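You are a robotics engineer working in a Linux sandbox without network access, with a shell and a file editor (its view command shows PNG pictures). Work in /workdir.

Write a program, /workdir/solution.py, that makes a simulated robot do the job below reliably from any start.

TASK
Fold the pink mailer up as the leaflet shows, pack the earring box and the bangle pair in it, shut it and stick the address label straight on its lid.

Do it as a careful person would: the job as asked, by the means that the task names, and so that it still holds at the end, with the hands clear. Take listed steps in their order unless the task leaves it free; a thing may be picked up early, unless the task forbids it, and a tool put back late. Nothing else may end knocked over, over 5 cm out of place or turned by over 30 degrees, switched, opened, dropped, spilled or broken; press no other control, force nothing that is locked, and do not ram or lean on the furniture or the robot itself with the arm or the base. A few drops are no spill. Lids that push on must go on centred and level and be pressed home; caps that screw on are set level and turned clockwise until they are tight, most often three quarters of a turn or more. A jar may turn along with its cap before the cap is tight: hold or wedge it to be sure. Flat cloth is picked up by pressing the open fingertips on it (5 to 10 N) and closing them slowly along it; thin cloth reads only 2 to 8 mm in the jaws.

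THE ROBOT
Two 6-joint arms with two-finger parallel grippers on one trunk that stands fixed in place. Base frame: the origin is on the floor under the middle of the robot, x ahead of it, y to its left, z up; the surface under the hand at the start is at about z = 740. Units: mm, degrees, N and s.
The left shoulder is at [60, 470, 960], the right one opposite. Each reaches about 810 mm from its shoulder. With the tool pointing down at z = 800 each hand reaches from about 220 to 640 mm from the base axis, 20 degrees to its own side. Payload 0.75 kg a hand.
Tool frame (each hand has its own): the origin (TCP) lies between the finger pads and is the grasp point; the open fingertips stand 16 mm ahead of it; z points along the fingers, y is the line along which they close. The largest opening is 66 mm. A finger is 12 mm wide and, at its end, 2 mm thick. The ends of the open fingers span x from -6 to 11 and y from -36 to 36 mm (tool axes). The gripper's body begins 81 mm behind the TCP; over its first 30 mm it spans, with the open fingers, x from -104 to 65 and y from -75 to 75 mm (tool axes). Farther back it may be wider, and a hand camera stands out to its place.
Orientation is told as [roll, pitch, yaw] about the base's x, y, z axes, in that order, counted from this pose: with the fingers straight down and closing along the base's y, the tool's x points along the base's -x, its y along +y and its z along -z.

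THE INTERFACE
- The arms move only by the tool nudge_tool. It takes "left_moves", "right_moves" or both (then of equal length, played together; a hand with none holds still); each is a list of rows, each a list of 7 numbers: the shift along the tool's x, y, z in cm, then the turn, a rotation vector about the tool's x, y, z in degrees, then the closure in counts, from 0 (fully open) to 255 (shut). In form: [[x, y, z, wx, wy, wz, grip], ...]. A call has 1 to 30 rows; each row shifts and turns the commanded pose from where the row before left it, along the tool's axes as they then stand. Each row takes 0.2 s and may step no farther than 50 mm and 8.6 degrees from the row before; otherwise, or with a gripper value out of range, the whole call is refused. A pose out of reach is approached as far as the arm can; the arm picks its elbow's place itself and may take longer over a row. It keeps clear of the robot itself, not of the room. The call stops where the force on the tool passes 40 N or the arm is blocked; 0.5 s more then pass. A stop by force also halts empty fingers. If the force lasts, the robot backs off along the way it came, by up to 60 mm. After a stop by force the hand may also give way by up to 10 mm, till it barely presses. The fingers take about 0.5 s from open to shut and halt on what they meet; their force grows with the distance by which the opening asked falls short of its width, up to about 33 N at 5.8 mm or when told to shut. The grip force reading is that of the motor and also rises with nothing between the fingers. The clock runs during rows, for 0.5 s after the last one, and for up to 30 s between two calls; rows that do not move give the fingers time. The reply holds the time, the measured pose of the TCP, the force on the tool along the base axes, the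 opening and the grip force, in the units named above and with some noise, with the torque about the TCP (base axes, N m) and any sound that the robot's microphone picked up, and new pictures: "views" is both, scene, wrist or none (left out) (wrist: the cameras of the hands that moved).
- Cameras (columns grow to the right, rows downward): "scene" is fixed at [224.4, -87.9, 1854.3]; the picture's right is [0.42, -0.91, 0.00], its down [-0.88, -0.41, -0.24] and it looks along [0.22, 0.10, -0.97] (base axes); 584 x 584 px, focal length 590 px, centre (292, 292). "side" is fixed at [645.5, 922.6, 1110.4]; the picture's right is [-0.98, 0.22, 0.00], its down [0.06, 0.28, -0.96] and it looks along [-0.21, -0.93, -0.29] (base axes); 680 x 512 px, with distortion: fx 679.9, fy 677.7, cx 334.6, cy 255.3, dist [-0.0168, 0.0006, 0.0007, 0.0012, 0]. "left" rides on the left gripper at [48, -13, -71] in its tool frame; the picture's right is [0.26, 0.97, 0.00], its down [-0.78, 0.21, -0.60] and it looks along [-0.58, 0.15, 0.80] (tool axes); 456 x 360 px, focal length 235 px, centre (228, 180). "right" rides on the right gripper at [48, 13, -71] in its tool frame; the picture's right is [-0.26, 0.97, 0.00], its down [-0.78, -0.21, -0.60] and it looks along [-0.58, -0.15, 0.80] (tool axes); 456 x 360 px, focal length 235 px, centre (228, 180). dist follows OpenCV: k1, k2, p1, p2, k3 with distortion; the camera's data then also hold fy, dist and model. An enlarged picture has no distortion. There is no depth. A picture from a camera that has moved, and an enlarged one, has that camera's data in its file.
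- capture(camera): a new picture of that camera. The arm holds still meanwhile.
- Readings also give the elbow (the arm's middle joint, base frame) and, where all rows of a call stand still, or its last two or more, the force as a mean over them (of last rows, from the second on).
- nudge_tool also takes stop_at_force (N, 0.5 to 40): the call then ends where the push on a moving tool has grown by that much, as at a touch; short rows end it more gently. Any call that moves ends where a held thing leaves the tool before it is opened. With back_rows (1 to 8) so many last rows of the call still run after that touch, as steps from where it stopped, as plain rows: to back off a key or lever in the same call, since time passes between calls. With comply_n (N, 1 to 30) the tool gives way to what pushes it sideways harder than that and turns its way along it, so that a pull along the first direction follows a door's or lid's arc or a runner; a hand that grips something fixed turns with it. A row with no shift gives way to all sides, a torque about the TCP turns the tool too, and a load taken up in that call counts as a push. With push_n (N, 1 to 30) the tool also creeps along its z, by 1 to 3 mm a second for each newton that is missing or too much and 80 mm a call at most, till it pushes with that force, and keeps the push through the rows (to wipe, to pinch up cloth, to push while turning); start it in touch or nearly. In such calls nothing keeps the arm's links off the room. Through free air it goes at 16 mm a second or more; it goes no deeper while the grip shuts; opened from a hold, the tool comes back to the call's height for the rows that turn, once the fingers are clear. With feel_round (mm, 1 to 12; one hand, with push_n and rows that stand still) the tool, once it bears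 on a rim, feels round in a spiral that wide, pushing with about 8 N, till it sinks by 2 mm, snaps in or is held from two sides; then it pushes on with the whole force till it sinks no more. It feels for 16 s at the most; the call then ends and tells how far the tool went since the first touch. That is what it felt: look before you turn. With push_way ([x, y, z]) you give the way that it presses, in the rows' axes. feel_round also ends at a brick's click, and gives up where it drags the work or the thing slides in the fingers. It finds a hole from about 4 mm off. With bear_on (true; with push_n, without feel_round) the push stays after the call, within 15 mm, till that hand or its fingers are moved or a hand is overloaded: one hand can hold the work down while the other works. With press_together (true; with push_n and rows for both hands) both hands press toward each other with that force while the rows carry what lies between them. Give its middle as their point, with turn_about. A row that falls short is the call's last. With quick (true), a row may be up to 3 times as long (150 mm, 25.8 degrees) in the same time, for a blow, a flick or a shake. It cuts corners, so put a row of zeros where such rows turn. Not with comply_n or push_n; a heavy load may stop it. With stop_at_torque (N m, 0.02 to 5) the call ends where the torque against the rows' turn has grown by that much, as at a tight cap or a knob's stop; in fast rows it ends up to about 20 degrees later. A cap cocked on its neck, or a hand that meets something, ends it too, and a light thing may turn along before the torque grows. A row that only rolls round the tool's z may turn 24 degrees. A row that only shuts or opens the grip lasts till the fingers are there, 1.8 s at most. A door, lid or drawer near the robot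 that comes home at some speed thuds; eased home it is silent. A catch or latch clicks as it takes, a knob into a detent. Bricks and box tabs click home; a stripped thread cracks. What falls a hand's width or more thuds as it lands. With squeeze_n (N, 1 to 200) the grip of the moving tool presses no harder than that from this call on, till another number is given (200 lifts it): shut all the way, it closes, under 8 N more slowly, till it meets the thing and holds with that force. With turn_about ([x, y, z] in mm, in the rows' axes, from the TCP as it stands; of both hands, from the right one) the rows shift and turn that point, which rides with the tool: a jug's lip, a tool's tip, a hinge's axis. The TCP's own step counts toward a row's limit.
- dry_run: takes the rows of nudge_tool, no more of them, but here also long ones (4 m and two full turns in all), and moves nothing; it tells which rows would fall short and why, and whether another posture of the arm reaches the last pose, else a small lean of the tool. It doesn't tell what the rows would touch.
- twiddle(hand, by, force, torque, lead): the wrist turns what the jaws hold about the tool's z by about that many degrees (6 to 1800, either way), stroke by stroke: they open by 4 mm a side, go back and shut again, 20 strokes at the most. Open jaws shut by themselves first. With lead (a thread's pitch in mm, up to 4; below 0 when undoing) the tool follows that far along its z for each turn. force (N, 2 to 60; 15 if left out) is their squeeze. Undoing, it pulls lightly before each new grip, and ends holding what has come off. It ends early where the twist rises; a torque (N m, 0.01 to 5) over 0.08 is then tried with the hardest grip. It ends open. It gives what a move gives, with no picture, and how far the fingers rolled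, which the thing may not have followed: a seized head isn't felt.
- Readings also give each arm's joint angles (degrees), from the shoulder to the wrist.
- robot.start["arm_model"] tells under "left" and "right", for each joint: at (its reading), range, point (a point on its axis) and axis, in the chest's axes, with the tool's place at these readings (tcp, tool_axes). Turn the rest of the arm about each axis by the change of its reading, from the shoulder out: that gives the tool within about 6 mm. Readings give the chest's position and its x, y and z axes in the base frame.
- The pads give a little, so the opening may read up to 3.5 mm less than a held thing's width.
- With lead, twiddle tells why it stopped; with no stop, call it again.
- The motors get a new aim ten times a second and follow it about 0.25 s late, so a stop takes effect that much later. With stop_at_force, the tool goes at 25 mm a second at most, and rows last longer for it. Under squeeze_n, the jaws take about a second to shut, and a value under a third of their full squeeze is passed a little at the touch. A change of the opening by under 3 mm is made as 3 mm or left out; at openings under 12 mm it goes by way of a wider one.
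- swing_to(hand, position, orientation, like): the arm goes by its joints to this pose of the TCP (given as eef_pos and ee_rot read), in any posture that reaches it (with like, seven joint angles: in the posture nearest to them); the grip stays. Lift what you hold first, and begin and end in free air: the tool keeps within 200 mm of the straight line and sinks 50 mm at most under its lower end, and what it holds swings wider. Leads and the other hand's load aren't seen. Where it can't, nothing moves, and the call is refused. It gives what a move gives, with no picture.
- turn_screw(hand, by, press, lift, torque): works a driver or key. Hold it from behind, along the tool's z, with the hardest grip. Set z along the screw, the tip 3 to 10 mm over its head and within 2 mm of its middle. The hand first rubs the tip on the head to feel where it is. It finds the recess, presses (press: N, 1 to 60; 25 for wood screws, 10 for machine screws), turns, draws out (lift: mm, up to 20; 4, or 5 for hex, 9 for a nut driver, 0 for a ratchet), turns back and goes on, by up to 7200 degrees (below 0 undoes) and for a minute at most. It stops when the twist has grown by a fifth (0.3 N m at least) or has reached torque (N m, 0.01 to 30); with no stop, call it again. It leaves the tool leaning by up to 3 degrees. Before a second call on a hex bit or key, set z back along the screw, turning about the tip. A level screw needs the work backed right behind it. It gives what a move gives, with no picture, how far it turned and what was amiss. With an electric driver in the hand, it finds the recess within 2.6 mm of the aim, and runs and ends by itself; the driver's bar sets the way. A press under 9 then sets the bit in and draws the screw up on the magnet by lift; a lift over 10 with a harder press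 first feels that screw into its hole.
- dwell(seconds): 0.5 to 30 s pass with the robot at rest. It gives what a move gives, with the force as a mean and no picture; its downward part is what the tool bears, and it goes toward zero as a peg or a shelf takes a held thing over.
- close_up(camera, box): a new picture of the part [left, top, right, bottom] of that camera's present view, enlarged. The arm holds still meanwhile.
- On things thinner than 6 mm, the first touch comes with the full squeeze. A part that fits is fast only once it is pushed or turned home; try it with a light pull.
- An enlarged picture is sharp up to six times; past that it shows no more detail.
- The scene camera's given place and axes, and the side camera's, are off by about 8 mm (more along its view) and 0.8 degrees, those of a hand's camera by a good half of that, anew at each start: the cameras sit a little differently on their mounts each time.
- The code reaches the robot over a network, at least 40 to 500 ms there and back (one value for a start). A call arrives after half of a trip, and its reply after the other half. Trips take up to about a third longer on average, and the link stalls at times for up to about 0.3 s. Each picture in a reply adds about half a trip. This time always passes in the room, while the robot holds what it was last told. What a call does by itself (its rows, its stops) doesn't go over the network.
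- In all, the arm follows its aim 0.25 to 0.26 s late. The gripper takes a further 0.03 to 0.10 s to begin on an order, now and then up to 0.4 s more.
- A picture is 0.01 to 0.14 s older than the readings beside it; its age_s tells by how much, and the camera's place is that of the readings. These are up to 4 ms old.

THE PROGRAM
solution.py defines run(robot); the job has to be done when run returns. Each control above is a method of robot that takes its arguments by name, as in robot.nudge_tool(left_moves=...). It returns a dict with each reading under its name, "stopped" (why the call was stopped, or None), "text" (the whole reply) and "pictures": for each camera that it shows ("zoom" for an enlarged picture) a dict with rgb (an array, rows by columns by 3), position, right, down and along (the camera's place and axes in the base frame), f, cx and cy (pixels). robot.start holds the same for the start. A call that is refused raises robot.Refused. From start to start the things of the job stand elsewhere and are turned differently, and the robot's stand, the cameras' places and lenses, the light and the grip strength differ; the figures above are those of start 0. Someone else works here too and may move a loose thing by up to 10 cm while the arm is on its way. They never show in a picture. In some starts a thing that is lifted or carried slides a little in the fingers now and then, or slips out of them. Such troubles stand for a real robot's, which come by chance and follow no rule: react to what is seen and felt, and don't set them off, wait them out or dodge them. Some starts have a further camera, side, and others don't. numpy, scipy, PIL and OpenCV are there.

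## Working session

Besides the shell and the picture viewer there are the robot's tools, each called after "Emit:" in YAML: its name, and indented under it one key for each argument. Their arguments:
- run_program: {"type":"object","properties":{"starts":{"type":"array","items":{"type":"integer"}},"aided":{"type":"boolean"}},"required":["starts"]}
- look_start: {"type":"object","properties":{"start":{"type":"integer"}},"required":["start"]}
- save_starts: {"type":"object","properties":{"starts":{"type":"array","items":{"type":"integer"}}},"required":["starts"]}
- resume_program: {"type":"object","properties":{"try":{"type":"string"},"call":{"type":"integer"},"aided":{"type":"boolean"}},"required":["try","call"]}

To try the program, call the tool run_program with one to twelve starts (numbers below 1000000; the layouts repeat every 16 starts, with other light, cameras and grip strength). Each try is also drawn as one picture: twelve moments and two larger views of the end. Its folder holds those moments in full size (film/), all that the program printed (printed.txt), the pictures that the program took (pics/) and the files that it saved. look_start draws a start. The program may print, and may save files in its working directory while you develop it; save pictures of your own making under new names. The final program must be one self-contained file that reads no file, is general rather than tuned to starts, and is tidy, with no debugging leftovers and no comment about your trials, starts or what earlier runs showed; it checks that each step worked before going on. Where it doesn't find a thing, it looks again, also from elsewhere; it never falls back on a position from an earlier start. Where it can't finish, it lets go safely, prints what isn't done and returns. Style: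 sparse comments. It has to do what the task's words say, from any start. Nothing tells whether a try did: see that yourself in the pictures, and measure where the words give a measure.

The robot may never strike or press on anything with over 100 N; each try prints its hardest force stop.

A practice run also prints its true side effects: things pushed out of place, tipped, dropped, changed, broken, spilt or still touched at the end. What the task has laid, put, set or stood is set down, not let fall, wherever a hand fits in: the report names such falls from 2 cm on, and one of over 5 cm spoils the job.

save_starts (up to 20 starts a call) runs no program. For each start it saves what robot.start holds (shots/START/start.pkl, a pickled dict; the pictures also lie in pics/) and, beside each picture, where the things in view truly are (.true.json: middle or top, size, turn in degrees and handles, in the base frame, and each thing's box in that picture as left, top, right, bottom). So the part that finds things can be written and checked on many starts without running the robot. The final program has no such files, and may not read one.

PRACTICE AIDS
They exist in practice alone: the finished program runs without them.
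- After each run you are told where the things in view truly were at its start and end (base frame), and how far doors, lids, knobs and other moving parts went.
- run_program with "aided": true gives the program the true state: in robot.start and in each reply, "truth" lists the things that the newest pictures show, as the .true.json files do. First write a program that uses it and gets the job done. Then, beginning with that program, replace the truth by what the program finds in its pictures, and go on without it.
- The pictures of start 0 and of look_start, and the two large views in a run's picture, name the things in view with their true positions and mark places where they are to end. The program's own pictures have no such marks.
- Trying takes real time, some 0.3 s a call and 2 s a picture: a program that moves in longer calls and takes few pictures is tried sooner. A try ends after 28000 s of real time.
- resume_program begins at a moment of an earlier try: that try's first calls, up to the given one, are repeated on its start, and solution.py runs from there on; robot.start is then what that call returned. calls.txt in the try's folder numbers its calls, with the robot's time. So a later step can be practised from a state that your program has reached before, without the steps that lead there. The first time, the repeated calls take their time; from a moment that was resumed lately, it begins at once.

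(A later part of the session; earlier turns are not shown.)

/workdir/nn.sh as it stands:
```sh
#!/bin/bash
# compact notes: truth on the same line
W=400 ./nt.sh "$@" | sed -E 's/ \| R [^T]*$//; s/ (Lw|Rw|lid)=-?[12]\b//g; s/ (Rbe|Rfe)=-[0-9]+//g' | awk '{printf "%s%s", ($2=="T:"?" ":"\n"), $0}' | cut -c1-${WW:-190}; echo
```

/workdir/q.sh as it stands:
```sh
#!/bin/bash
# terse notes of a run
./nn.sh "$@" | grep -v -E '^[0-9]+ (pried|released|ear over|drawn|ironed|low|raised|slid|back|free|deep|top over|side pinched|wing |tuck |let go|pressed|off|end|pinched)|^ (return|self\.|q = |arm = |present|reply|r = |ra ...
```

```bash
cd /workdir && cat runs/062_start4/states.txt; ./q.sh 062_start4 | tail -70
```

```text
s0 0
s1 62
s2 103
s3 141
earsl 174
liftedl 192
s4 206
earsr 235
liftedr 256
s5 269
s6 309
s7 331
s8 353
s9 384
s10 386
s11 419
end 440
74 look 304 -72 -86.9 s=0.96
103 look 304 -73 -87.2 s=0.91 B=86 Lbe=-10 T: Lbe=-10 Rw=6 
103 == 2 fold the front wall up None
104 look 305 -73 -87.2 s=0.91 B=86 F=3 Rfe=1 Lfe=1 T: Lbe=-10 Rw=6 
114 look 360 -68 -89.6 s=0.93 B=85 T: Lbe=-10 Lfe=1 
141 look 366 -70 -91.8 s=0.95 B=85 Lfe=-7 T: Lbe=-10 Lfe=-13 
141 == 3 lock the left side wall None
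142 look 366 -70 -91.8 s=0.95 B=85 T: Lbe=-10 Lfe=-13 
149 look 367 -70 -91.6 s=0.96 B=85 Lbe=-8 Lfe=-13 T: B=84 Lfe=-13 Rw=6 
159 look 366 -70 -91.6 s=0.90 B=73 Lbe=98 Lfe=-13 T: B=73 F=88 Lbe=96 Lfe=-13 Rw=6 
166 look 366 -70 -91.5 s=0.93 B=88 Lbe=99 Lfe=-13 T: B=87 Lbe=96 Lfe=-13 Rw=6 
174 look 366 -71 -91.6 s=0.94 B=88 Lbe=99 Lfe=98 T: B=87 Lbe=96 Lfe=96 Rw=6 
198  SOUND ['stopped in row 8 (left hand): the held thing left the tool
199  SOUND ['heard: click']
202 squeezed L [-78.8 -20.6 4.7] miss [2.8 -0.5 3. ] w 9.9 F [1 -1 2] 
206 == 4 lock the right side wall 456.8
207 look 366 -72 -92.2 s=0.88 T: Rw=6 
218 look 364 25 -89.6 s=0.88
226 look 363 25 -89.1 s=0.86 Rbe=96 T: Rbe=94 
235 look 362 25 -89.1 s=0.86 Rbe=96 Rfe=98 T: Rbe=94 Rfe=96 
265  SOUND ['heard: click']
265 squeezed R [78.4 -20.4 9.8] miss [-3.1 -0.2 7.6] w 10.4 F [0 0 8] ['heard: click']
269 == 5 pack the earring box 626.5
270 look 364 27 -89.2 s=0.75 T: Rw=9 
282 look 358 -11 -89.5 s=0.80 T: Rw=9 
286 seen earring box (([-0.8, 3.2, -4.7]), 0, 746) [342.0, 339.0, 760.0]
290 gripped L [-346.8 -8.9 11.1] miss [-0.4 -1.8 -0.3] w 48.6 F [2 -1 12]
296 down L [16.4 7.8 6.8] miss [-0.6 -0.2 0.4] w 48.6 F [-2 0 2]
301 lies earring box (([14. , 6.7, 2.9]), 1) [8.1 6.6 12. ] 301  T: Rw=9 
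307 lies earring box (([35. , 9.1, 2.9]), 2) [29.1 9.4 12. ] 307  T: Rw=9 
309 == 6 pack the bangle pair 712.4
310 look 358 -11 -89.5 s=0.80 T: Rw=9 
314 seen bangle pair (([1.7, -2.2, -3.8]), -15, 747) [349.0, 235.0, 761.0]
319 gripped L [-211.1 6.2 15.8] miss [2.2 0.7 0.6] w 3.1 F [-1 -1 1]
324 down L [-1.1 7.8 9.4] miss [0.1 -0.2 0. ] w 2.9 F [-2 0 3] 
329 lies bangle pair (([-31.2, 5.9, 2.9]), -1) [-37. 6. 13.] 329  T: Rw=9 
331 == 7 fold the lid's right wing 754.3
332 look 359 -16 -89.0 s=0.83 Rw=9 T: Rw=9 
343 look 360 57 -89.1 s=0.81 Rw=10
351 look 361 58 -88.7 s=0.81 lid=0 Rw=94
353 == 8 fold its tuck flap and left wing 806.4
354 look 362 61 -88.8 s=0.76 lid=0 tuck=0 Lw=3 T: Rw=92 
362 look 363 60 -88.8 s=0.77 lid=0 tuck=0 T: Rw=92 
373 look 364 60 -89.2 s=0.66 lid=-0 tuck=58 Lw=-0 T: Rw=92 
382 look 364 60 -89.5 s=0.73 lid=-10 tuck=67 Lw=100 T: Rw=92 
384 == 9 shut the lid 884.2
385 look 365 60 -89.5 s=0.69 lid=-10 tuck=67 T: Lw=94 Rw=92 tuck=59 
386 == 10 lay the label on the lid None
388 look 365 60 -89.4 s=0.59 T: Lw=94 Rw=92 tuck=59 LABEL [438. -58.8 75. ] yaw -73.0 tilt 0
394 close address label [0. 0. 0.] 0.1 s=1.00 394  T: Lw=94 Rw=92 tuck=59 LABEL [438. -58.8 75. ] yaw -73.0 tilt 0
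403 close address label [1.2 0. 0. ] 0.2 s=0.01 403  T: Lw=94 Rw=92 tuck=59 LABEL [21.5 -2.8 137. ] yaw -88.0 tilt 26
405 look 365 60 -89.4 s=0.52 T: Lw=94 Rw=92 tuck=59 LABEL [19.9 -1.9 140. ] yaw -88.0 tilt 19
408 close address label [3.5 4.7 0. ] 0.6 s=0.40 408  T: Lw=94 Rw=92 tuck=59 LABEL [17.9 3.1 89. ] yaw -87.0 tilt 18
409 close address label [3.4 4.8 0. ] 0.7 s=0.40 409  T: Lw=94 Rw=92 tuck=59 LABEL [17.9 3.1 89. ] yaw -87.0 tilt 18
413 tacked L [16.8 16.4 54.6] miss [4.2 -3.2 1.7] w 0.0 F [1 1 4]
413  TIGHT {'hands': 13}
414  TIGHT {'hands': 14}
419 == 11 press the label down 949.9
422 look 404 -2 -109.4 s=0.65 T: Lw=94 Rw=92 Rt=88 tuck=56 LABEL [-43.1 -22.4 26. ] yaw -109.0 tilt 154
422 TROUBLE          ~~~~~~~~~~~~~~~~~~^^^^^^^^^^^^^^
<run_path>.Trouble: out of the left arm's reach
430 look 404 -2 -109.4 s=0.66 T: Lw=94 Rw=92 tuck=56 LABEL [-43.3 -22.5 26. ] yaw -109.0 tilt 154
430 TROUBLE          ~~~~~~~~~~~~~~~~~~^^^^^^^^^^^^^^
<run_path>.Trouble: out of the left arm's reach
436 look 404 -2 -109.4 s=0.65 T: Lw=94 Rw=92 tuck=56 LABEL [-43.2 -22.5 26. ] yaw -109.0 tilt 154
436 TROUBLE          ~~~~~~~~~~~~~~~~~~^^^^^^^^^^^^^^
<run_path>.Trouble: out of the left arm's reach
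440 Traceback (most recent call last):
 dabs = [self.dab(0, y, gap) for y in (14, 0, -14, -28, 28)]
<run_path>.Trouble: out of the left arm's reach
```

```bash
cd /workdir && sed -n 298,320p src/b_mailer.py; ls runs/062_start4 runs/062_start4/film; cat lg.py; cat t24.py
```

```text
    for k, name in enumerate(creases):
        chosen = ~hanging_on(creases[k + 1:])
        folds = np.arange(*spans[name], 0.7 if name in ("back", "lid") else 1.5)
        mailer = mailer.folded({name: max(folds, key=lambda fold: likeness(name, fold, chosen))})
    if creases:
        mailer = refined(mailer, creases, True, 2.5)
    clear, weights = borne_out(camera, image, mailer, True, 1.5 * scale)
    return mailer, (clear > 0.6) @ weights / max(weights.sum(), 50)


def lies_shut(camera, mailer):
    """Whether the box's top is pink all over, with nothing pink standing out beyond its outline."""
    def covered(x, y, heights):
        corners = camera.project(mailer.at(list(itertools.product((x, -x), (y, -y), heights))))
        return cv2.fillConvexPoly(np.zeros(image.shape, np.uint8), cv2.convexHull(np.int32(corners)), 1) > 0

    image = pink_image(camera.rgb)
    top, round_it = (image[part & np.isfinite(image)] for part in
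                     (covered(62, 40, [64]), covered(112, 80, (0, 85)) & ~covered(93, 61, (-3, 71))))
    if not top.size or not round_it.size:
        return False
    level = max((np.median(top) + np.median(round_it)) / 2, np.median(round_it) + 18)
    return (top > level).mean() > 0.95 and (round_it > level).mean() < 0.03
runs/062_start4:
calls.txt
film
film.png
log.pkl
notes.txt
pics
printed.txt
solution.py
state_earsl.pkl
state_earsr.pkl
state_end.pkl
state_liftedl.pkl
state_liftedr.pkl
state_s0.pkl
state_s1.pkl
state_s10.pkl
state_s11.pkl
state_s2.pkl
state_s3.pkl
state_s4.pkl
state_s5.pkl
state_s6.pkl
state_s7.pkl
state_s8.pkl
state_s9.pkl
states.txt

runs/062_start4/film:
00_0s.png
01_34s.png
02_77s.png
03_99s.png
04_180s.png
05_253s.png
06_412s.png
07_586s.png
08_724s.png
09_848s.png
10_950s.png
11_969s.png
"""lg.py RUN STATE from to : the calls in the mailer's axes"""
from off import *
run,st,a,b=sys.argv[1],sys.argv[2],int(sys.argv[3]),int(sys.argv[4])
m=state(run,st).mailer
if len(sys.argv)>5: m=Mailer(*map(float,sys.argv[5:8]))
for e in log(run):
    if a<=e['n']<=b and 'args' in e:
        out=[]
        for arm in ('left','right'):
            if arm+'_moves' in e['args'] or e['args'].get('hand')==arm:
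                h,g=Pose(*e['here'][arm]),Pose(*e['goal'][arm])
                out.append(f"{arm[0]} n={len(e['args'].get(arm+'_moves',[]))} {m.own(h.p)} miss {(h.p-g.p)@m.R} rot {turn_of(h.R@g.R.T)@m.R} w {h.gap} F {np.round(np.array(e['reply'][arm+'_contact_force'])@m.R).astype(int)}")
        tf=true_folds(e) if e['cams'] else {}
        print(e['n'],e['name'][:5],' | '.join(out).replace('[ ','[').replace('  ',' ').replace('  ',' '),' '.join(f'{nm(k)}={v:.0f}' for k,v in tf.items() if abs(v)>1))
from off import *
S=shots(sys.argv[1]); a,b=int(sys.argv[2]),int(sys.argv[3])
ims=[cam.rgb for e,c,cam in S if a<=e['n']<=b and c!='scene']
print([(e['n'],c) for e,c,cam in S if a<=e['n']<=b])
tile(ims[:6],3,420)
```

```bash
cd /workdir && cat t30.py; python3 t24.py 062_start4 385 386
```

```text
from off import *
for run,n in (('060_start9',385),('060_start9',503),('060_start60',414),('060_start60',533),('056_start0',447),('057_start3',442),('058_start37',416),('059_start30',429),('060_start15',445),('060_start2',430),('060_start9',372),('059_start30',415)):
    S=shots(run); e,c,cam=[s for s in S if s[0]['n']<=n and s[1]=='zoom'][-1]
    m=state(run,'s8').mailer; t=true_thing(e,'pink mailer')
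    m=Mailer(*t['centre'][:2],t['yaw'],m.folds|{'lid':91,'tuck':89,('wing',-1):94})
    f,s=locate_mailer(cam,m,{'lid':(-20,100),'tuck':(-10,110)})
    print(run,n,round(true_folds(e).get('lid',0)),lies_shut(cam,f),[bool(lies_shut(cam,f.moved(d))) for d in ([4,0,0],[-4,0,0],[0,4,2],[0,-4,-2])])
[(385, 'zoom'), (386, 'zoom')]
```

View /workdir/a.png

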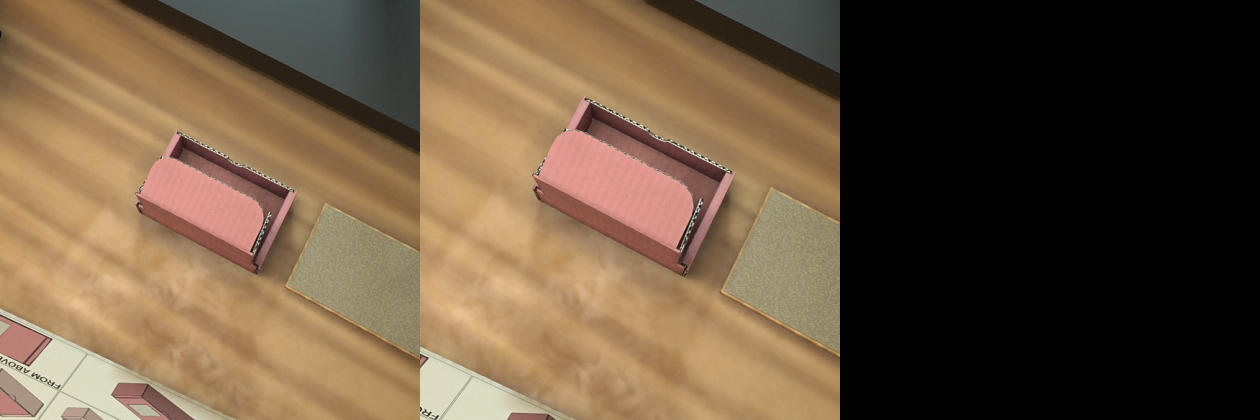

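```bash
cd /workdir && cat runs/062_start11/states.txt | tr '\n' ' '; ./q.sh 062_start11 | tail -52
```

```text
s0 0 s1 56 s2 113 s3 148 earsl 180 liftedl 200 s4 213 earsr 245 liftedr 269 s5 286 s6 313 s7 335 s8 360 s9 391 end 493 209  SOUND ['heard: click']
209 squeezed L [-79.8 -17.5 7.5] miss [1.6 2.7 4.9] w 9.9 F [-1 0 8] ['heard: click']
213 == 4 lock the right side wall 533.3
214 look 368 23 -92.0 s=0.83 T: Rw=5 
225 look 363 117 -89.7 s=0.88
236 look 364 117 -89.6 s=0.71 Rbe=101 T: Rbe=100 
245 look 363 117 -89.7 s=0.71 Rbe=100 Rfe=98 T: Rbe=100 Rfe=96 
269 look 365 81 -89.2 s=0.69 T: Rbe=100 Rfe=96 
274  SOUND ['stopped in row 8 (right hand): the held thing left the tool
279 squeezed R [77.4 -18. 8. ] miss [-4.3 2.1 6.4] w 10.4 F [-1 0 5] 
281  SOUND ['heard: click']
282 squeezed R [77.8 -16.8 16.6] miss [-3.8 3.2 15. ] w 8.8 F [3 -2 18] 
286 == 5 pack the earring box 729.7
287 look 364 81 -88.3 s=0.76 lid=-0 T: Rw=7 
292 seen earring box (([-0.4, 0.7, -3.7]), 0, 747) [325.0, 413.0, 760.0]
295 gripped L [-333.2 -24.6 12.9] miss [-0.5 0.2 0.7] w 48.5 F [2 0 6]
300 down L [18.6 8.6 12.2] miss [1.6 0.6 5.8] w 48.5 F [-6 -3 11] 
305 lies earring box (([19.4, 6.6, 2.9]), 0) [18.3 6.2 12. ] 305  T: Rw=7 
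311 lies earring box (([38.3, 8.2, 2.9]), 2) [36.4 7.7 12. ] 311  T: Rw=7 
313 == 6 pack the bangle pair 791.1
314 look 364 80 -88.4 s=0.77 lid=-0 T: Rw=7 
318 seen bangle pair (([-2. , 0.5, -3.7]), -30, 747) [421.0, 372.0, 761.0]
322 gripped L [-262.4 84.7 15.4] miss [1.1 2.5 0.1] w 3.2 F [-1 0 3]
328 down L [-3.7 8. 8. ] miss [-2.5 0. -1.4] w 2.9 F [0 -1 1] 
333 lies bangle pair (([-30.6, 5.8, 2.9]), -2) [-31.6 5.4 13. ] 333  T: Rw=7 
335 == 7 fold the lid's right wing 838.1
336 look 365 78 -88.2 s=0.81 lid=-0 Rw=8 T: Rw=7 
349 look 361 147 -89.7 s=0.87 lid=-0 Rw=9
358 look 357 144 -93.2 s=0.84 lid=4 Rw=98
360 == 8 fold its tuck flap and left wing 900.2
361 look 358 144 -93.3 s=0.80 lid=4 tuck=-1 T: Rw=9 
370 look 364 142 -93.4 s=0.82 lid=4 tuck=-0 Lw=0 T: Rw=9 
380 look 365 143 -94.0 s=0.85 tuck=64 Lw=4 T: Rw=9 
389 look 365 143 -94.8 s=0.85 tuck=66 Lw=97 T: Rw=9 
391 == 9 shut the lid 984.4
392 look 366 141 -94.1 s=0.84 tuck=20 T: Lw=94 Rw=9 tuck=61 
414 look 362 155 -95.7 s=0.70 lid=95 tuck=84 T: lid=89 Rw=-36 Rt=86 tuck=91 LABEL [445.9 44.1 75. ] yaw -72.0 tilt 0
426 look 369 152 -88.9 s=0.71 lid=95 tuck=84 T: lid=89 Ri=93 Rw=-36 Rt=86 tuck=90 LABEL [444.3 -15.6 75. ] yaw -72.0 tilt 0
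434  SOUND ['stopped in row 5 (left hand): the force on the tool passed its limit at 40 N (the readings are from after the stop)
434 TROUBLE ay}, step=step, **options)
<run_path>.Trouble: the arm was stopped: stopped in row 5 (left hand): the force on the tool passed its limit at 40 N (the readings are from after the stop)
443 look 372 135 -89.8 s=0.72 lid=95 tuck=84 T: lid=90 Ri=87 Rw=-34 Rt=92 tuck=90 LABEL [428.3 -12.1 75. ] yaw -72.0 tilt 0
452  SOUND ['stopped in row 5 (left hand): the force on the tool passed its limit at 44 N (the readings are from after the stop)
452 TROUBLE ay}, step=step, **options)
<run_path>.Trouble: the arm was stopped: stopped in row 5 (left hand): the force on the tool passed its limit at 44 N (the readings are from after the stop)
463 look 376 113 -89.1 s=0.71 lid=91 tuck=84 T: lid=90 Rw=-34 tuck=89 LABEL [405.7 -20.6 75. ] yaw -72.0 tilt 0
477 look 355 98 -90.4 s=0.68 lid=90 tuck=84 T: lid=90 Rw=-33 tuck=89 LABEL [390.7 9.8 75. ] yaw -72.0 tilt 0
485  SOUND ['stopped in row 7 (left hand): the force on the tool passed its limit at 40 N (the readings are from after the stop)
485 TROUBLE ay}, step=step, **options)
<run_path>.Trouble: the arm was stopped: stopped in row 7 (left hand): the force on the tool passed its limit at 40 N (the readings are from after the stop)
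493 Traceback (most recent call last):
<run_path>.Trouble: the arm was stopped: stopped in row 7 (left hand): the force on the tool passed its limit at 40 N (the readings are from after the stop)
```

```bash
cd /workdir && python3 lg.py 062_start11 s7 335 361 361 147 -89.7; python3 t24.py 062_start11 349 361; cat off.py
```

```text
335 nudge l n=17 [-402.6 -61.9 183.9] miss [-0.3 1.9 2.1] rot [0.2 -0.3 0.3] w 65.9 F [0 2 -1] 
336 close  Rw=7 Rt=82 Lw=1 Rfe=90 Ro=90 Ri=97 Lt=81 Rbe=90 Lo=90
337 nudge l n=30 [-274. 62.1 216.5] miss [-1.1 -35.7 -24.2] rot [ 8.8 33.5 -44.5] w 44.0 F [0 1 0] 
338 nudge l n=8 [-272.1 97.2 243.2] miss [0.8 -0.7 2.5] rot [0.4 -0. -0.2] w 44.0 F [-1 1 -1] 
339 nudge l n=11 [35.2 -50.2 117.2] miss [-0.1 -1.2 1.2] rot [-0.3 -0.3 0.4] w 44.0 F [-1 -1 2] 
340 nudge l n=6 [36. -49.9 47.5] miss [0.7 -0.9 1.5] rot [-0.1 -0.2 -0. ] w 44.0 F [0 0 1] 
341 nudge l n=2 [35.2 -50.5 44.6] miss [-0.1 -1.5 -1.4] rot [-0.1 -0. -0.4] w 44.0 F [0 -1 1] 
342 nudge l n=2 [36.9 -47.3 48.4] miss [1.6 1.7 2.4] rot [0.3 0. 0.4] w 44.0 F [0 -1 -1] 
343 nudge l n=2 [34.9 -49.9 45.5] miss [-0.4 -0.9 -0.5] rot [-0.3 -0.2 -0.2] w 44.0 F [2 1 1] 
344 nudge l n=5 [34.2 -49.6 45.2] miss [-1. -0.7 -0.8] rot [-0.2 -0.3 -0.1] w 2.2 F [0 1 2] 
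345 nudge l n=3 [34.2 -49.2 45.4] miss [5.4 5.5 10.7] rot [0.9 -1.8 -0.1] w 2.2 F [0 -1 15] 
346 nudge l n=3 [36.6 -47.7 47. ] miss [1.3 1.3 1. ] rot [0. -0.6 -0.1] w 2.2 F [0 0 0] 
347 nudge l n=8 [-36.2 -51.4 45.7] miss [0.4 0.9 -0.3] rot [-0.3 -0.4 0.3] w 2.2 F [2 2 -2] 
348 nudge l n=3 [-37.5 -52.5 44.8] miss [4.1 5.2 7.3] rot [0.9 -1.5 0.2] w 2.2 F [-2 -1 15] 
349 close  Lfe=90 F=90 Lt=81 Li=98 Lo=90 Lbe=90 B=90 Lw=1 Rfe=90 Ri=97
350 swing r n=0 [213.1 -58.1 318.4] miss [-294. 27.7 141.2] rot [78.4 54.1 114.8] w 25.8 F [1 -2 0] 
351 nudge r n=8 [160.7 107.1 144. ] miss [1.2 -2.7 1. ] rot [-0.1 0.2 -0.2] w 65.8 F [1 -3 0] 
352 nudge r n=4 [113.8 106.8 124.5] miss [-0.4 -3. 2.5] rot [-0.1 0.1 -0.1] w 65.8 F [2 -3 1] 
353 nudge r n=16 [90. 60.5 123.6] miss [12.5 16.3 0.9] rot [0.1 0.1 -2. ] w 65.4 F [6 -1 3] 
354 nudge r n=15 [45.1 57.2 123.5] miss [5.9 8.7 0.9] rot [-0.1 0. -0.8] w 8.2 F [4 0 0] 
355 nudge r n=6 [81.5 53.7 125.3] miss [4.1 9.4 2.7] rot [-0.1 0.4 -0.9] w 64.3 F [-2 4 0] 
356 nudge r n=4 [124.1 46.5 143.2] miss [1.4 2.2 -0.6] rot [-0.4 0.1 -0.3] w 64.6 F [-2 3 -2] 
357 nudge r n=7 [208. -23.3 333.4] miss [-1.2 -1.3 0.9] rot [0. 0. 0.4] w 64.8 F [-3 3 -1] 
358 close  Lfe=90 F=90 Lt=81 Li=98 Lo=90 Lbe=90 B=91 Lw=-1 Rfe=90 Ri=97
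359 nudge l n=9 [-58. -54.8 103. ] miss [-1.1 -1.3 -1.7] rot [-0.2 -0.2 -0.1] w 24.3 F [0 0 -2] 
360 nudge l n=11 [-350.2 110. 247.9] miss [-0.7 -1.3 0.8] rot [0. -0.1 -0.4] w 24.3 F [-1 0 -1] 
361 close  Rw=9 Lw=-1 Rt=82 Ro=90 Ri=97 Rfe=90 Rbe=90 Lt=81
[(349, 'zoom'), (358, 'zoom'), (361, 'zoom')]
import glob,json
exec(''.join(open(f).read() for f in sorted(glob.glob('/workdir/src/[a-y]_*.py')))+open('/workdir/dev.py').read())
from PIL import Image
def state(run,name='end'):
    ROBOT[0]=object()
    return _U(open(f'/workdir/runs/{run}/state_{name}.pkl','rb')).load()[1]
def log(run): return pickle.load(open(f'/workdir/runs/{run}/log.pkl','rb'))
def shots(run):
    """(log entry, camera name, Camera with rgb) for the pictures that the program took"""
    L=log(run); files=sorted(f for f in glob.glob(f'/workdir/runs/{run}/pics/*.png') if '/000_' not in f)
    out=[(e,c,Camera(*v)) for e in L if 'cams' in e for c,v in e['cams'].items()]
    files=files[len(files)-len(out):]
    return [(e,c,cam._replace(rgb=np.array(Image.open(f).convert('RGB')))) for (e,c,cam),f in zip(out,files)]
def save(name,rgb): Image.fromarray(np.uint8(np.clip(np.nan_to_num(rgb),0,255))).save(name)
KEY={'front wall':'front','back wall':'back','lid':'lid','tuck flap':'tuck'}
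for _n,_s in (('left',-1),('right',1)):
    for _a,_b in [('outer wall','outer'),('wall top','top'),('inner wall','inner'),('front ear','front ear'),('back ear','back ear'),('lid wing','wing')]: KEY[f'{_n} {_a}']=(_b,_s)
def true_folds(e): return {KEY[t['name'][12:]]:t['now'] for t in e['reply'].get('truth') or [] if t['name'][12:] in KEY and 'now' in t}
def true_thing(e,name): return next((t for t in e['reply'].get('truth') or [] if t['name']==name),None)
def nm(k): return {'front':'F','back':'B'}.get(k,k) if isinstance(k,str) else ('R' if k[1]>0 else 'L')+''.join(w[0] for w in k[0].split())
def draw(cam,m,fit=(),k=1):
    im=cv2.resize(cam.rgb,None,fx=k,fy=k); sh=m.showing(cam.p); px=cam.project(m.edges(cam.p)[0])*k
    for i in np.flatnonzero(sh): cv2.circle(im,tuple(np.int32((px[i]-.5)*8)),10,(0,255,0) if i in fit else (0,0,255),-1,cv2.LINE_AA,3)
    return im
def tile(ims,cols,size=None,name='a.png'):
    if size: ims=[cv2.resize(i,None,fx=size/max(i.shape),fy=size/max(i.shape),interpolation=cv2.INTER_AREA) for i in ims]
    h=max(i.shape[0] for i in ims); w=max(i.shape[1] for i in ims); W=np.zeros((h*((len(ims)-1)//cols+1),w*cols,3),np.uint8)
    for n,i in enumerate(ims): W[h*(n//cols):h*(n//cols)+i.shape[0],w*(n%cols):w*(n%cols)+i.shape[1]]=i
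    save(name,W)
```

View /workdir/a.png

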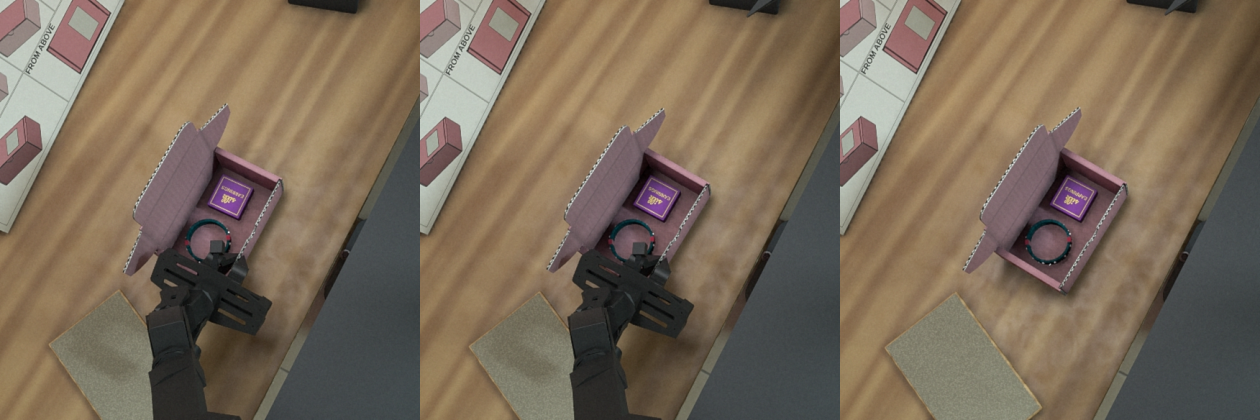

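```bash
cd /workdir && for r in 062_start7 062_start13 062_start4; do s=$(grep '^s7' runs/$r/states.txt | cut -d' ' -f2); e=$(grep '^s8' runs/$r/states.txt | cut -d' ' -f2); echo $r; p=$(./q.sh $r $s $e | grep look | sed -n 2p | cut -d' ' -f3-5); echo $p; python3 lg.py $r s7 $((e-10)) $((e-4)) $p | grep ' r n='; done; r=062_start11; python3 lg.py $r s8 380 389 365 143 -94 | grep ' l n='; ./q.sh 062_start11 0 113
```

```text
062_start7
362 74 -89.6
345 nudge r n=7 [160.5 105.7 146.1] miss [0.3 -1.5 0.9] rot [-0.1 0.3 0.1] w 65.6 F [2 -3 2] 
346 nudge r n=4 [114. 105.7 124.6] miss [-0.9 -1.6 0.5] rot [-0. 0.3 0.2] w 65.6 F [2 -3 1] 
347 nudge r n=16 [86.3 51.5 121.5] miss [8.2 9.8 -0.7] rot [0.1 0.1 -1.2] w 65.6 F [7 -2 1] 
348 nudge r n=15 [42.3 48.4 122. ] miss [2.4 2.5 -0.4] rot [-0.3 0.2 0. ] w 7.0 F [3 -1 2] 
349 nudge r n=6 [76.6 41.9 123.7] miss [-1.6 0.2 1.4] rot [-0.4 0.4 0.1] w 64.6 F [-2 3 -2] 
350 nudge r n=4 [122.7 41.7 143.4] miss [-0.8 0. 0. ] rot [-0.1 0.5 0.2] w 64.6 F [-1 3 -2] 
062_start13
361 100 -89.0
338 nudge r n=7 [171.3 82.7 147.8] miss [-0.7 -3.1 0.5] rot [-0. 0. 0.3] w 65.4 F [1 -2 1] 
339 nudge r n=4 [125.5 87.7 126.8] miss [-1.3 -1.7 0.7] rot [-0.3 0.2 0.2] w 65.4 F [3 -3 2] 
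340 nudge r n=16 [90.5 34.1 121. ] miss [5.6 7. -0.9] rot [-0.2 0.2 -1. ] w 65.1 F [4 -2 1] 
341 nudge r n=15 [50.7 40.2 120.9] miss [3.5 5.8 -1.2] rot [-0.1 0.2 -0.4] w 8.7 F [3 -1 1] 
342 nudge r n=6 [84. 27.3 121.4] miss [-1. 0.2 -0.4] rot [-0.2 0.2 0.2] w 64.8 F [-2 3 -2] 
343 nudge r n=4 [127.9 23.4 142.4] miss [-2.3 -0.1 -0.6] rot [0. 0.1 0.1] w 64.8 F [-2 3 -1] 
062_start4
360 57 -89.1
344 nudge r n=8 [158.4 106.9 144.2] miss [-1.1 -3.7 2. ] rot [-0.3 -0. 0.2] w 66.0 F [1 -3 1] 
345 nudge r n=4 [113.9 108.3 122.2] miss [-0.2 -2.3 1.1] rot [0.1 0. 0.3] w 66.0 F [1 -2 1] 
346 nudge r n=16 [83.3 51.4 123.8] miss [6. 6.2 1. ] rot [-0.3 0.3 -1.3] w 65.8 F [4 -1 2] 
347 nudge r n=15 [41.7 50.5 122.9] miss [2.5 1.1 0.2] rot [-0.3 0.1 -0.4] w 8.1 F [3 -3 1] 
348 nudge r n=6 [76.2 43.8 124.3] miss [-1.2 -1.3 1.5] rot [-0.2 0.2 -0.1] w 64.5 F [-1 3 -2] 
349 nudge r n=4 [122.9 43.9 144.8] miss [0.2 -1.2 0.9] rot [-0.2 0.4 -0.2] w 64.5 F [-2 2 -2] 
381 nudge l n=15 [-229.6 2.3 300.6] miss [0.4 0.1 2.3] rot [0.3 -0.4 0.3] w 65.8 F [1 0 0] 
382 nudge l n=7 [-157.2 107.3 143.8] miss [2.7 -0.6 -0.8] rot [-0. 0.1 -0. ] w 65.8 F [1 -2 0] 
383 nudge l n=4 [-113.4 108.6 123.8] miss [1.2 0.7 0.3] rot [-0. -0.2 -0.1] w 65.8 F [0 0 2] 
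384 nudge l n=16 [-83.2 46.4 122.5] miss [-5.3 4.1 0.1] rot [0.4 -0.2 0.8] w 65.8 F [-3 3 -2] 
385 nudge l n=15 [-42.6 48.4 122.7] miss [-3. 1.9 0.3] rot [-0.1 -0.1 0.2] w 7.8 F [-1 -1 0] 
386 nudge l n=6 [-78.3 41.7 123.3] miss [-0.4 -0.6 0.9] rot [-0. -0.2 -0.1] w 64.6 F [0 3 -2] 
387 nudge l n=4 [-121.9 41.2 142.2] miss [1.3 -1.2 -1.4] rot [-0.4 -0.2 0.1] w 64.6 F [1 1 -1] 
388 nudge l n=7 [-238.3 29.1 305.6] miss [1.2 0.7 -0.3] rot [-0. -0.1 -0.3] w 64.6 F [-1 2 0] 
0 == 0 find the things 
55 survey [([1.2, -0.3, 0.4, -2.2, -1.6, -1.3]), ([0.6, 0.2, 0.2, -1.7, -0.6, 2.6])] [('earring box', ([329.6, 410.4, 751. ]), -17), ('bangle pair', ([425.6, 368.9, 751. 
56 look 359 51 -80.1 s=0.96
56 == 1 fold the back wall up None
57 look 359 51 -80.1 s=0.94 B=0 Rbe=1 Lbe=-0
68 look 323 14 -83.6 s=0.94
77 look 313 8 -85.5 s=0.94
86 look 310 9 -87.2 s=0.95
113 look 311 6 -87.7 s=0.88 B=88 Lbe=-12 T: Lbe=-12 Rfe=1 Rw=5 
113 == 2 fold the front wall up None
```

```bash
cd /workdir && cat t27.py; cat t28.py; cat t14.py | head -80
```

```text
"""re-run every look of saved runs with other pinkness images"""
from off import *
import re,multiprocessing as mp
G=locate_mailer.__globals__
OLD=pink_image
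def logpink(k,add=12,top=9):
    def f(rgb):
        image=k*np.minimum(np.log(smooth(rgb)+add)@np.float32([1,-2,1]),top)
        dark = cv2.morphologyEx(np.uint8(rgb.max(2) < 75), cv2.MORPH_OPEN, np.ones((5, 5)))
        image[cv2.dilate(dark, np.ones((5, 5))) > 0] = np.nan
        return image
    return f
def lin(rgb): return np.where(np.isnan(OLD(rgb)),np.nan,smooth(rgb)@np.float32([1,-2,1])).astype(np.float32)
VAR={'new':OLD,'lin':lin,'log150':logpink(150),'log110':logpink(110),'log150c':logpink(150,12,0.42),'log200/50':logpink(200,50)}
INV={nm(k):k for k in PANELS}
def span(k,ks):
    if k in('back','front'): return (60,100) if len(ks)>1 else (0,125)
    if k=='lid': return (-20,100) if 'tuck' in ks else (-20,60)
    if k=='tuck': return (-10,110)
    return {'back ear':(-30,130),'front ear':(-30,130),'wing':(-10,130),'outer':(20,95),'top':(45,90),'inner':(0,100)}[k[0]]
def cases(run):
    S=shots(run); true={}; out=[]; belief=dict.fromkeys(PANELS,0.); Lg=log(run); at=0
    for l in open(f'runs/{run}/notes.txt'):
        w=l.split()
        if len(w)<2 or w[1]!='look': continue
        n=int(w[0]); e,c,cam=[s for s in S if s[0]['n']<=n and s[1]=='zoom'][-1]
        for x in Lg:
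            if at<x['n']<=n and 'reply' in x and x['cams']: true|=true_folds(x)
        at=n
        ks=[INV[v.split('=')[0]] for v in l.split(' T:')[0].split()[6:]]
        t=true_thing(e,'pink mailer')
        if not t: continue
        nominal={k:(0 if abs(v)<20 else v) for k,v in true.items()}
        if nominal.get('front',0)>45 and nominal.get(('outer',-1),0)<45 and 'back' not in ks: nominal['back']=belief['back']
        prior=Mailer(t['centre'][0]+3,t['centre'][1]-3,t['yaw']+1,nominal|{k:(0 if true.get(k,0)<30 else 58 if k=='tuck' and true[k]<75 else 90) for k in ks})
        for v in l.split(' T:')[0].split()[6:]: belief[INV[v.split('=')[0]]]=float(v.split('=')[1])
        sp={k:span(k,ks) if k!='front' else (0,125) for k in ks}
        if prior.folds['back']>45 and prior.folds['outer',-1]<80: sp={'back':(60,100)}|sp
        out.append((run,n,cam,prior,sp,dict(true),t))
    return out
def work(c):
    run,n,cam,prior,spans,true,t=c; res={}
    for name in NAMES:
        G['pink_image']=VAR[name]
        m,s=locate_mailer(cam,prior,spans,12)
        rng=np.random.default_rng(n); a=rng.uniform(0,360); d=rng.uniform(20,80)
        w,sw=locate_mailer(cam,prior.moved([d*cosd(a),d*sind(a),rng.uniform(-10,10)]),{},12)
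        res['w'+name]=sw if norm(w.p-m.p)>8 else 0
        res[name]=(s,np.array(t['centre'][:2])-m.p[:2],wrap(t['yaw']-m.yaw),{nm(k):m.folds[k]-true.get(k,0) for k in spans})
    return run,n,res
RUNS=['056_start0','057_start3','057_start15','058_start37','059_start30','058_start30']
if __name__=='__main__':
    NAMES=sys.argv[1:]
    C=[c for r in RUNS for c in cases(r)]
    R=mp.Pool(2).map(work,C); pickle.dump(R,open('t27.pkl','wb'))
    for run in RUNS:
        for name in NAMES:
            r=[(n,x[name]) for a,n,x in R if a==run]; s=np.array([v[0] for _,v in r]); d=np.array([norm(v[1]) for _,v in r]); y=np.array([abs(v[2]) for _,v in r])
            bad=[f'{n}:{k}{e:+.0f}' for n,v in r for k,e in v[3].items() if abs(e)>(3 if k in('B','lid') else 7)]
            print(f'{run} {name:10} s {s.min():.2f} {np.median(s):.2f} d {np.median(d):.1f} {d.max():.1f} yaw {y.max():.1f} wrong {np.round(np.sort([x["w"+name] for a,n,x in R if a==run])[-3:]*100)}',' '.join(bad))
from t27 import *
import t27
ims=[]; C={}
G['pink_image']=VAR[sys.argv[1]]
for spec in sys.argv[2:]:
    run,n=spec.split(':'); n=int(n)
    if run not in C: C[run]=cases(run)
    _,_,cam,prior,spans,true,t=[c for c in C[run] if c[1]==n][0]
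    m,s=locate_mailer(cam,prior,spans,12)
    x,fit=fit_edges(lambda x:(cam,*m.moved(x).edges(cam.p)),G['pink_image'](cam.rgb),lambda x:m.showing(cam.p),np.array([.1,.1,.1]),[2.5])
    print(spec,cam.rgb.shape,round(s,2),len(fit),m.showing(cam.p).sum(),'scale',round(cam.f/norm(cam.p-m.p),2),m.own(t['centre']),t.get('tilt'),{nm(k):(round(m.folds[k]),round(true.get(k,0))) for k in PANELS if abs(m.folds[k]-true.get(k,0))>2})
    im=draw(cam,m,set(fit),2); px=cam.project(m.edges(cam.p)[0][m.showing(cam.p)])*2; a=np.maximum(px.min(0)-40,0).astype(int); b=(px.max(0)+40).astype(int)
    ims.append(im[a[1]:b[1],a[0]:b[0]])
tile(ims,2,760)
from mock import *
import mock as M, off
SRC=''.join(open(f).read() for f in sorted(glob.glob('src/[a-y]_*.py'))).split(chr(10))
G=Job.__init__.__globals__
G['note']=G['truth_note']=lambda *a,**k: None
_rec=MockRig.rec
WHERE={}
def rec(self,k,v):
    if v<self.worst.get((self.phase,k),1e9):
        WHERE[self.phase,k]=[f'{f.name}:{SRC[f.lineno-1].strip()[:90] if f.filename.startswith(chr(60)) else 0}' for f in traceback.extract_stack() if f.name not in('rec','check','play','<module>','move','travel')][-2:]
    _rec(self,k,v)
MockRig.rec=rec
for n in (map(int,sys.argv[1:]) if sys.argv[1:] else range(16)):
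    job=mock(n); rig=job.rig; L,R=job.hands; ys=[]; T=LAY[n]
    for sh in (*GOODS,LABEL): t=T[sh.name]; job.places[sh.name]=Place(*t['centre'][:2],t['yaw'],t['foot_top_z'][0])
    rig.look=lambda arm: None; rig.overview=lambda *a: None
    G['find_shape']=lambda cam,sh,*a: job.places[sh.name]
    def look_in(sh,job=job):
        x=-29 if sh is BANGLES else 36 if job.packed(sh) else 17
        job.places[sh.name]=Place(*job.mailer.at([x,6,0])[:2],-90)
    job.look_in=look_in; cl=[0]
    def close_look(sh,p,r): cl[0]+=1; return None if cl[0]==2 else p
    job.close_look=close_look
    G['lies_shut']=lambda cam,m: m.folds['lid']>45
    _take=job.take
    def take(sh):
        rig.skip|={'box' if sh is EARRING_BOX else 'bangle'}; rig.w=GRIPS[sh.name].width; s=set(rig.skip); rig.skip|={'board'}; r=_take(sh); return r
    job.take=take
    _chk=rig.check
    def check(qs,moving,job=job,rig=rig,_chk=_chk):
        _chk(qs,moving)
        if rig.phase in ('s5','s6') and rig.left in moving and job.mailer.own(rig.left.pose_at(*qs[rig.left]).p)[0]<-100:
            from scipy.spatial import cKDTree
            m=job.mailer.folded({'back':90}); P=hand_parts(rig.left,rig.left.pose_at(*qs[rig.left]))
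            rig.rec('lid',cKDTree(m.edges(m.p+Z*999)[0][hanging_on(['lid'])]).query(np.vstack(list(P.values())))[0].min()-10)
    rig.check=check
    try:
        for k,(name,f,*a) in list(enumerate(job.steps()))[1:]:
            rig.phase=f's{k}'
            if k==7: rig.skip-={'board'}; rig.w=1.9
            if k==10: rig.skip|={'label'}
            f(*a); ys.append(job.mailer.y)
    except Trouble as e: print('TROUBLE',rig.phase,e,[SRC[f.lineno-1].strip()[:90] for f in traceback.extract_tb(sys.exc_info()[2])[1:4]])
    l=T['address label']
    print(n,np.round(ys)[[i for i in (0,1,2,3,4,5,6) if i<len(ys)]],f't={rig.t:.0f} sw={rig.swings}',l['centre'],l['yaw'])
    for (ph,k),v in rig.worst.items():
        if v<(15 if k=="lid" or ph in ("s1","s2") and "drag" in str(WHERE[ph,k]) and "table" not in k else 4.4): print('   ',ph,k,round(v),WHERE[ph,k])
```

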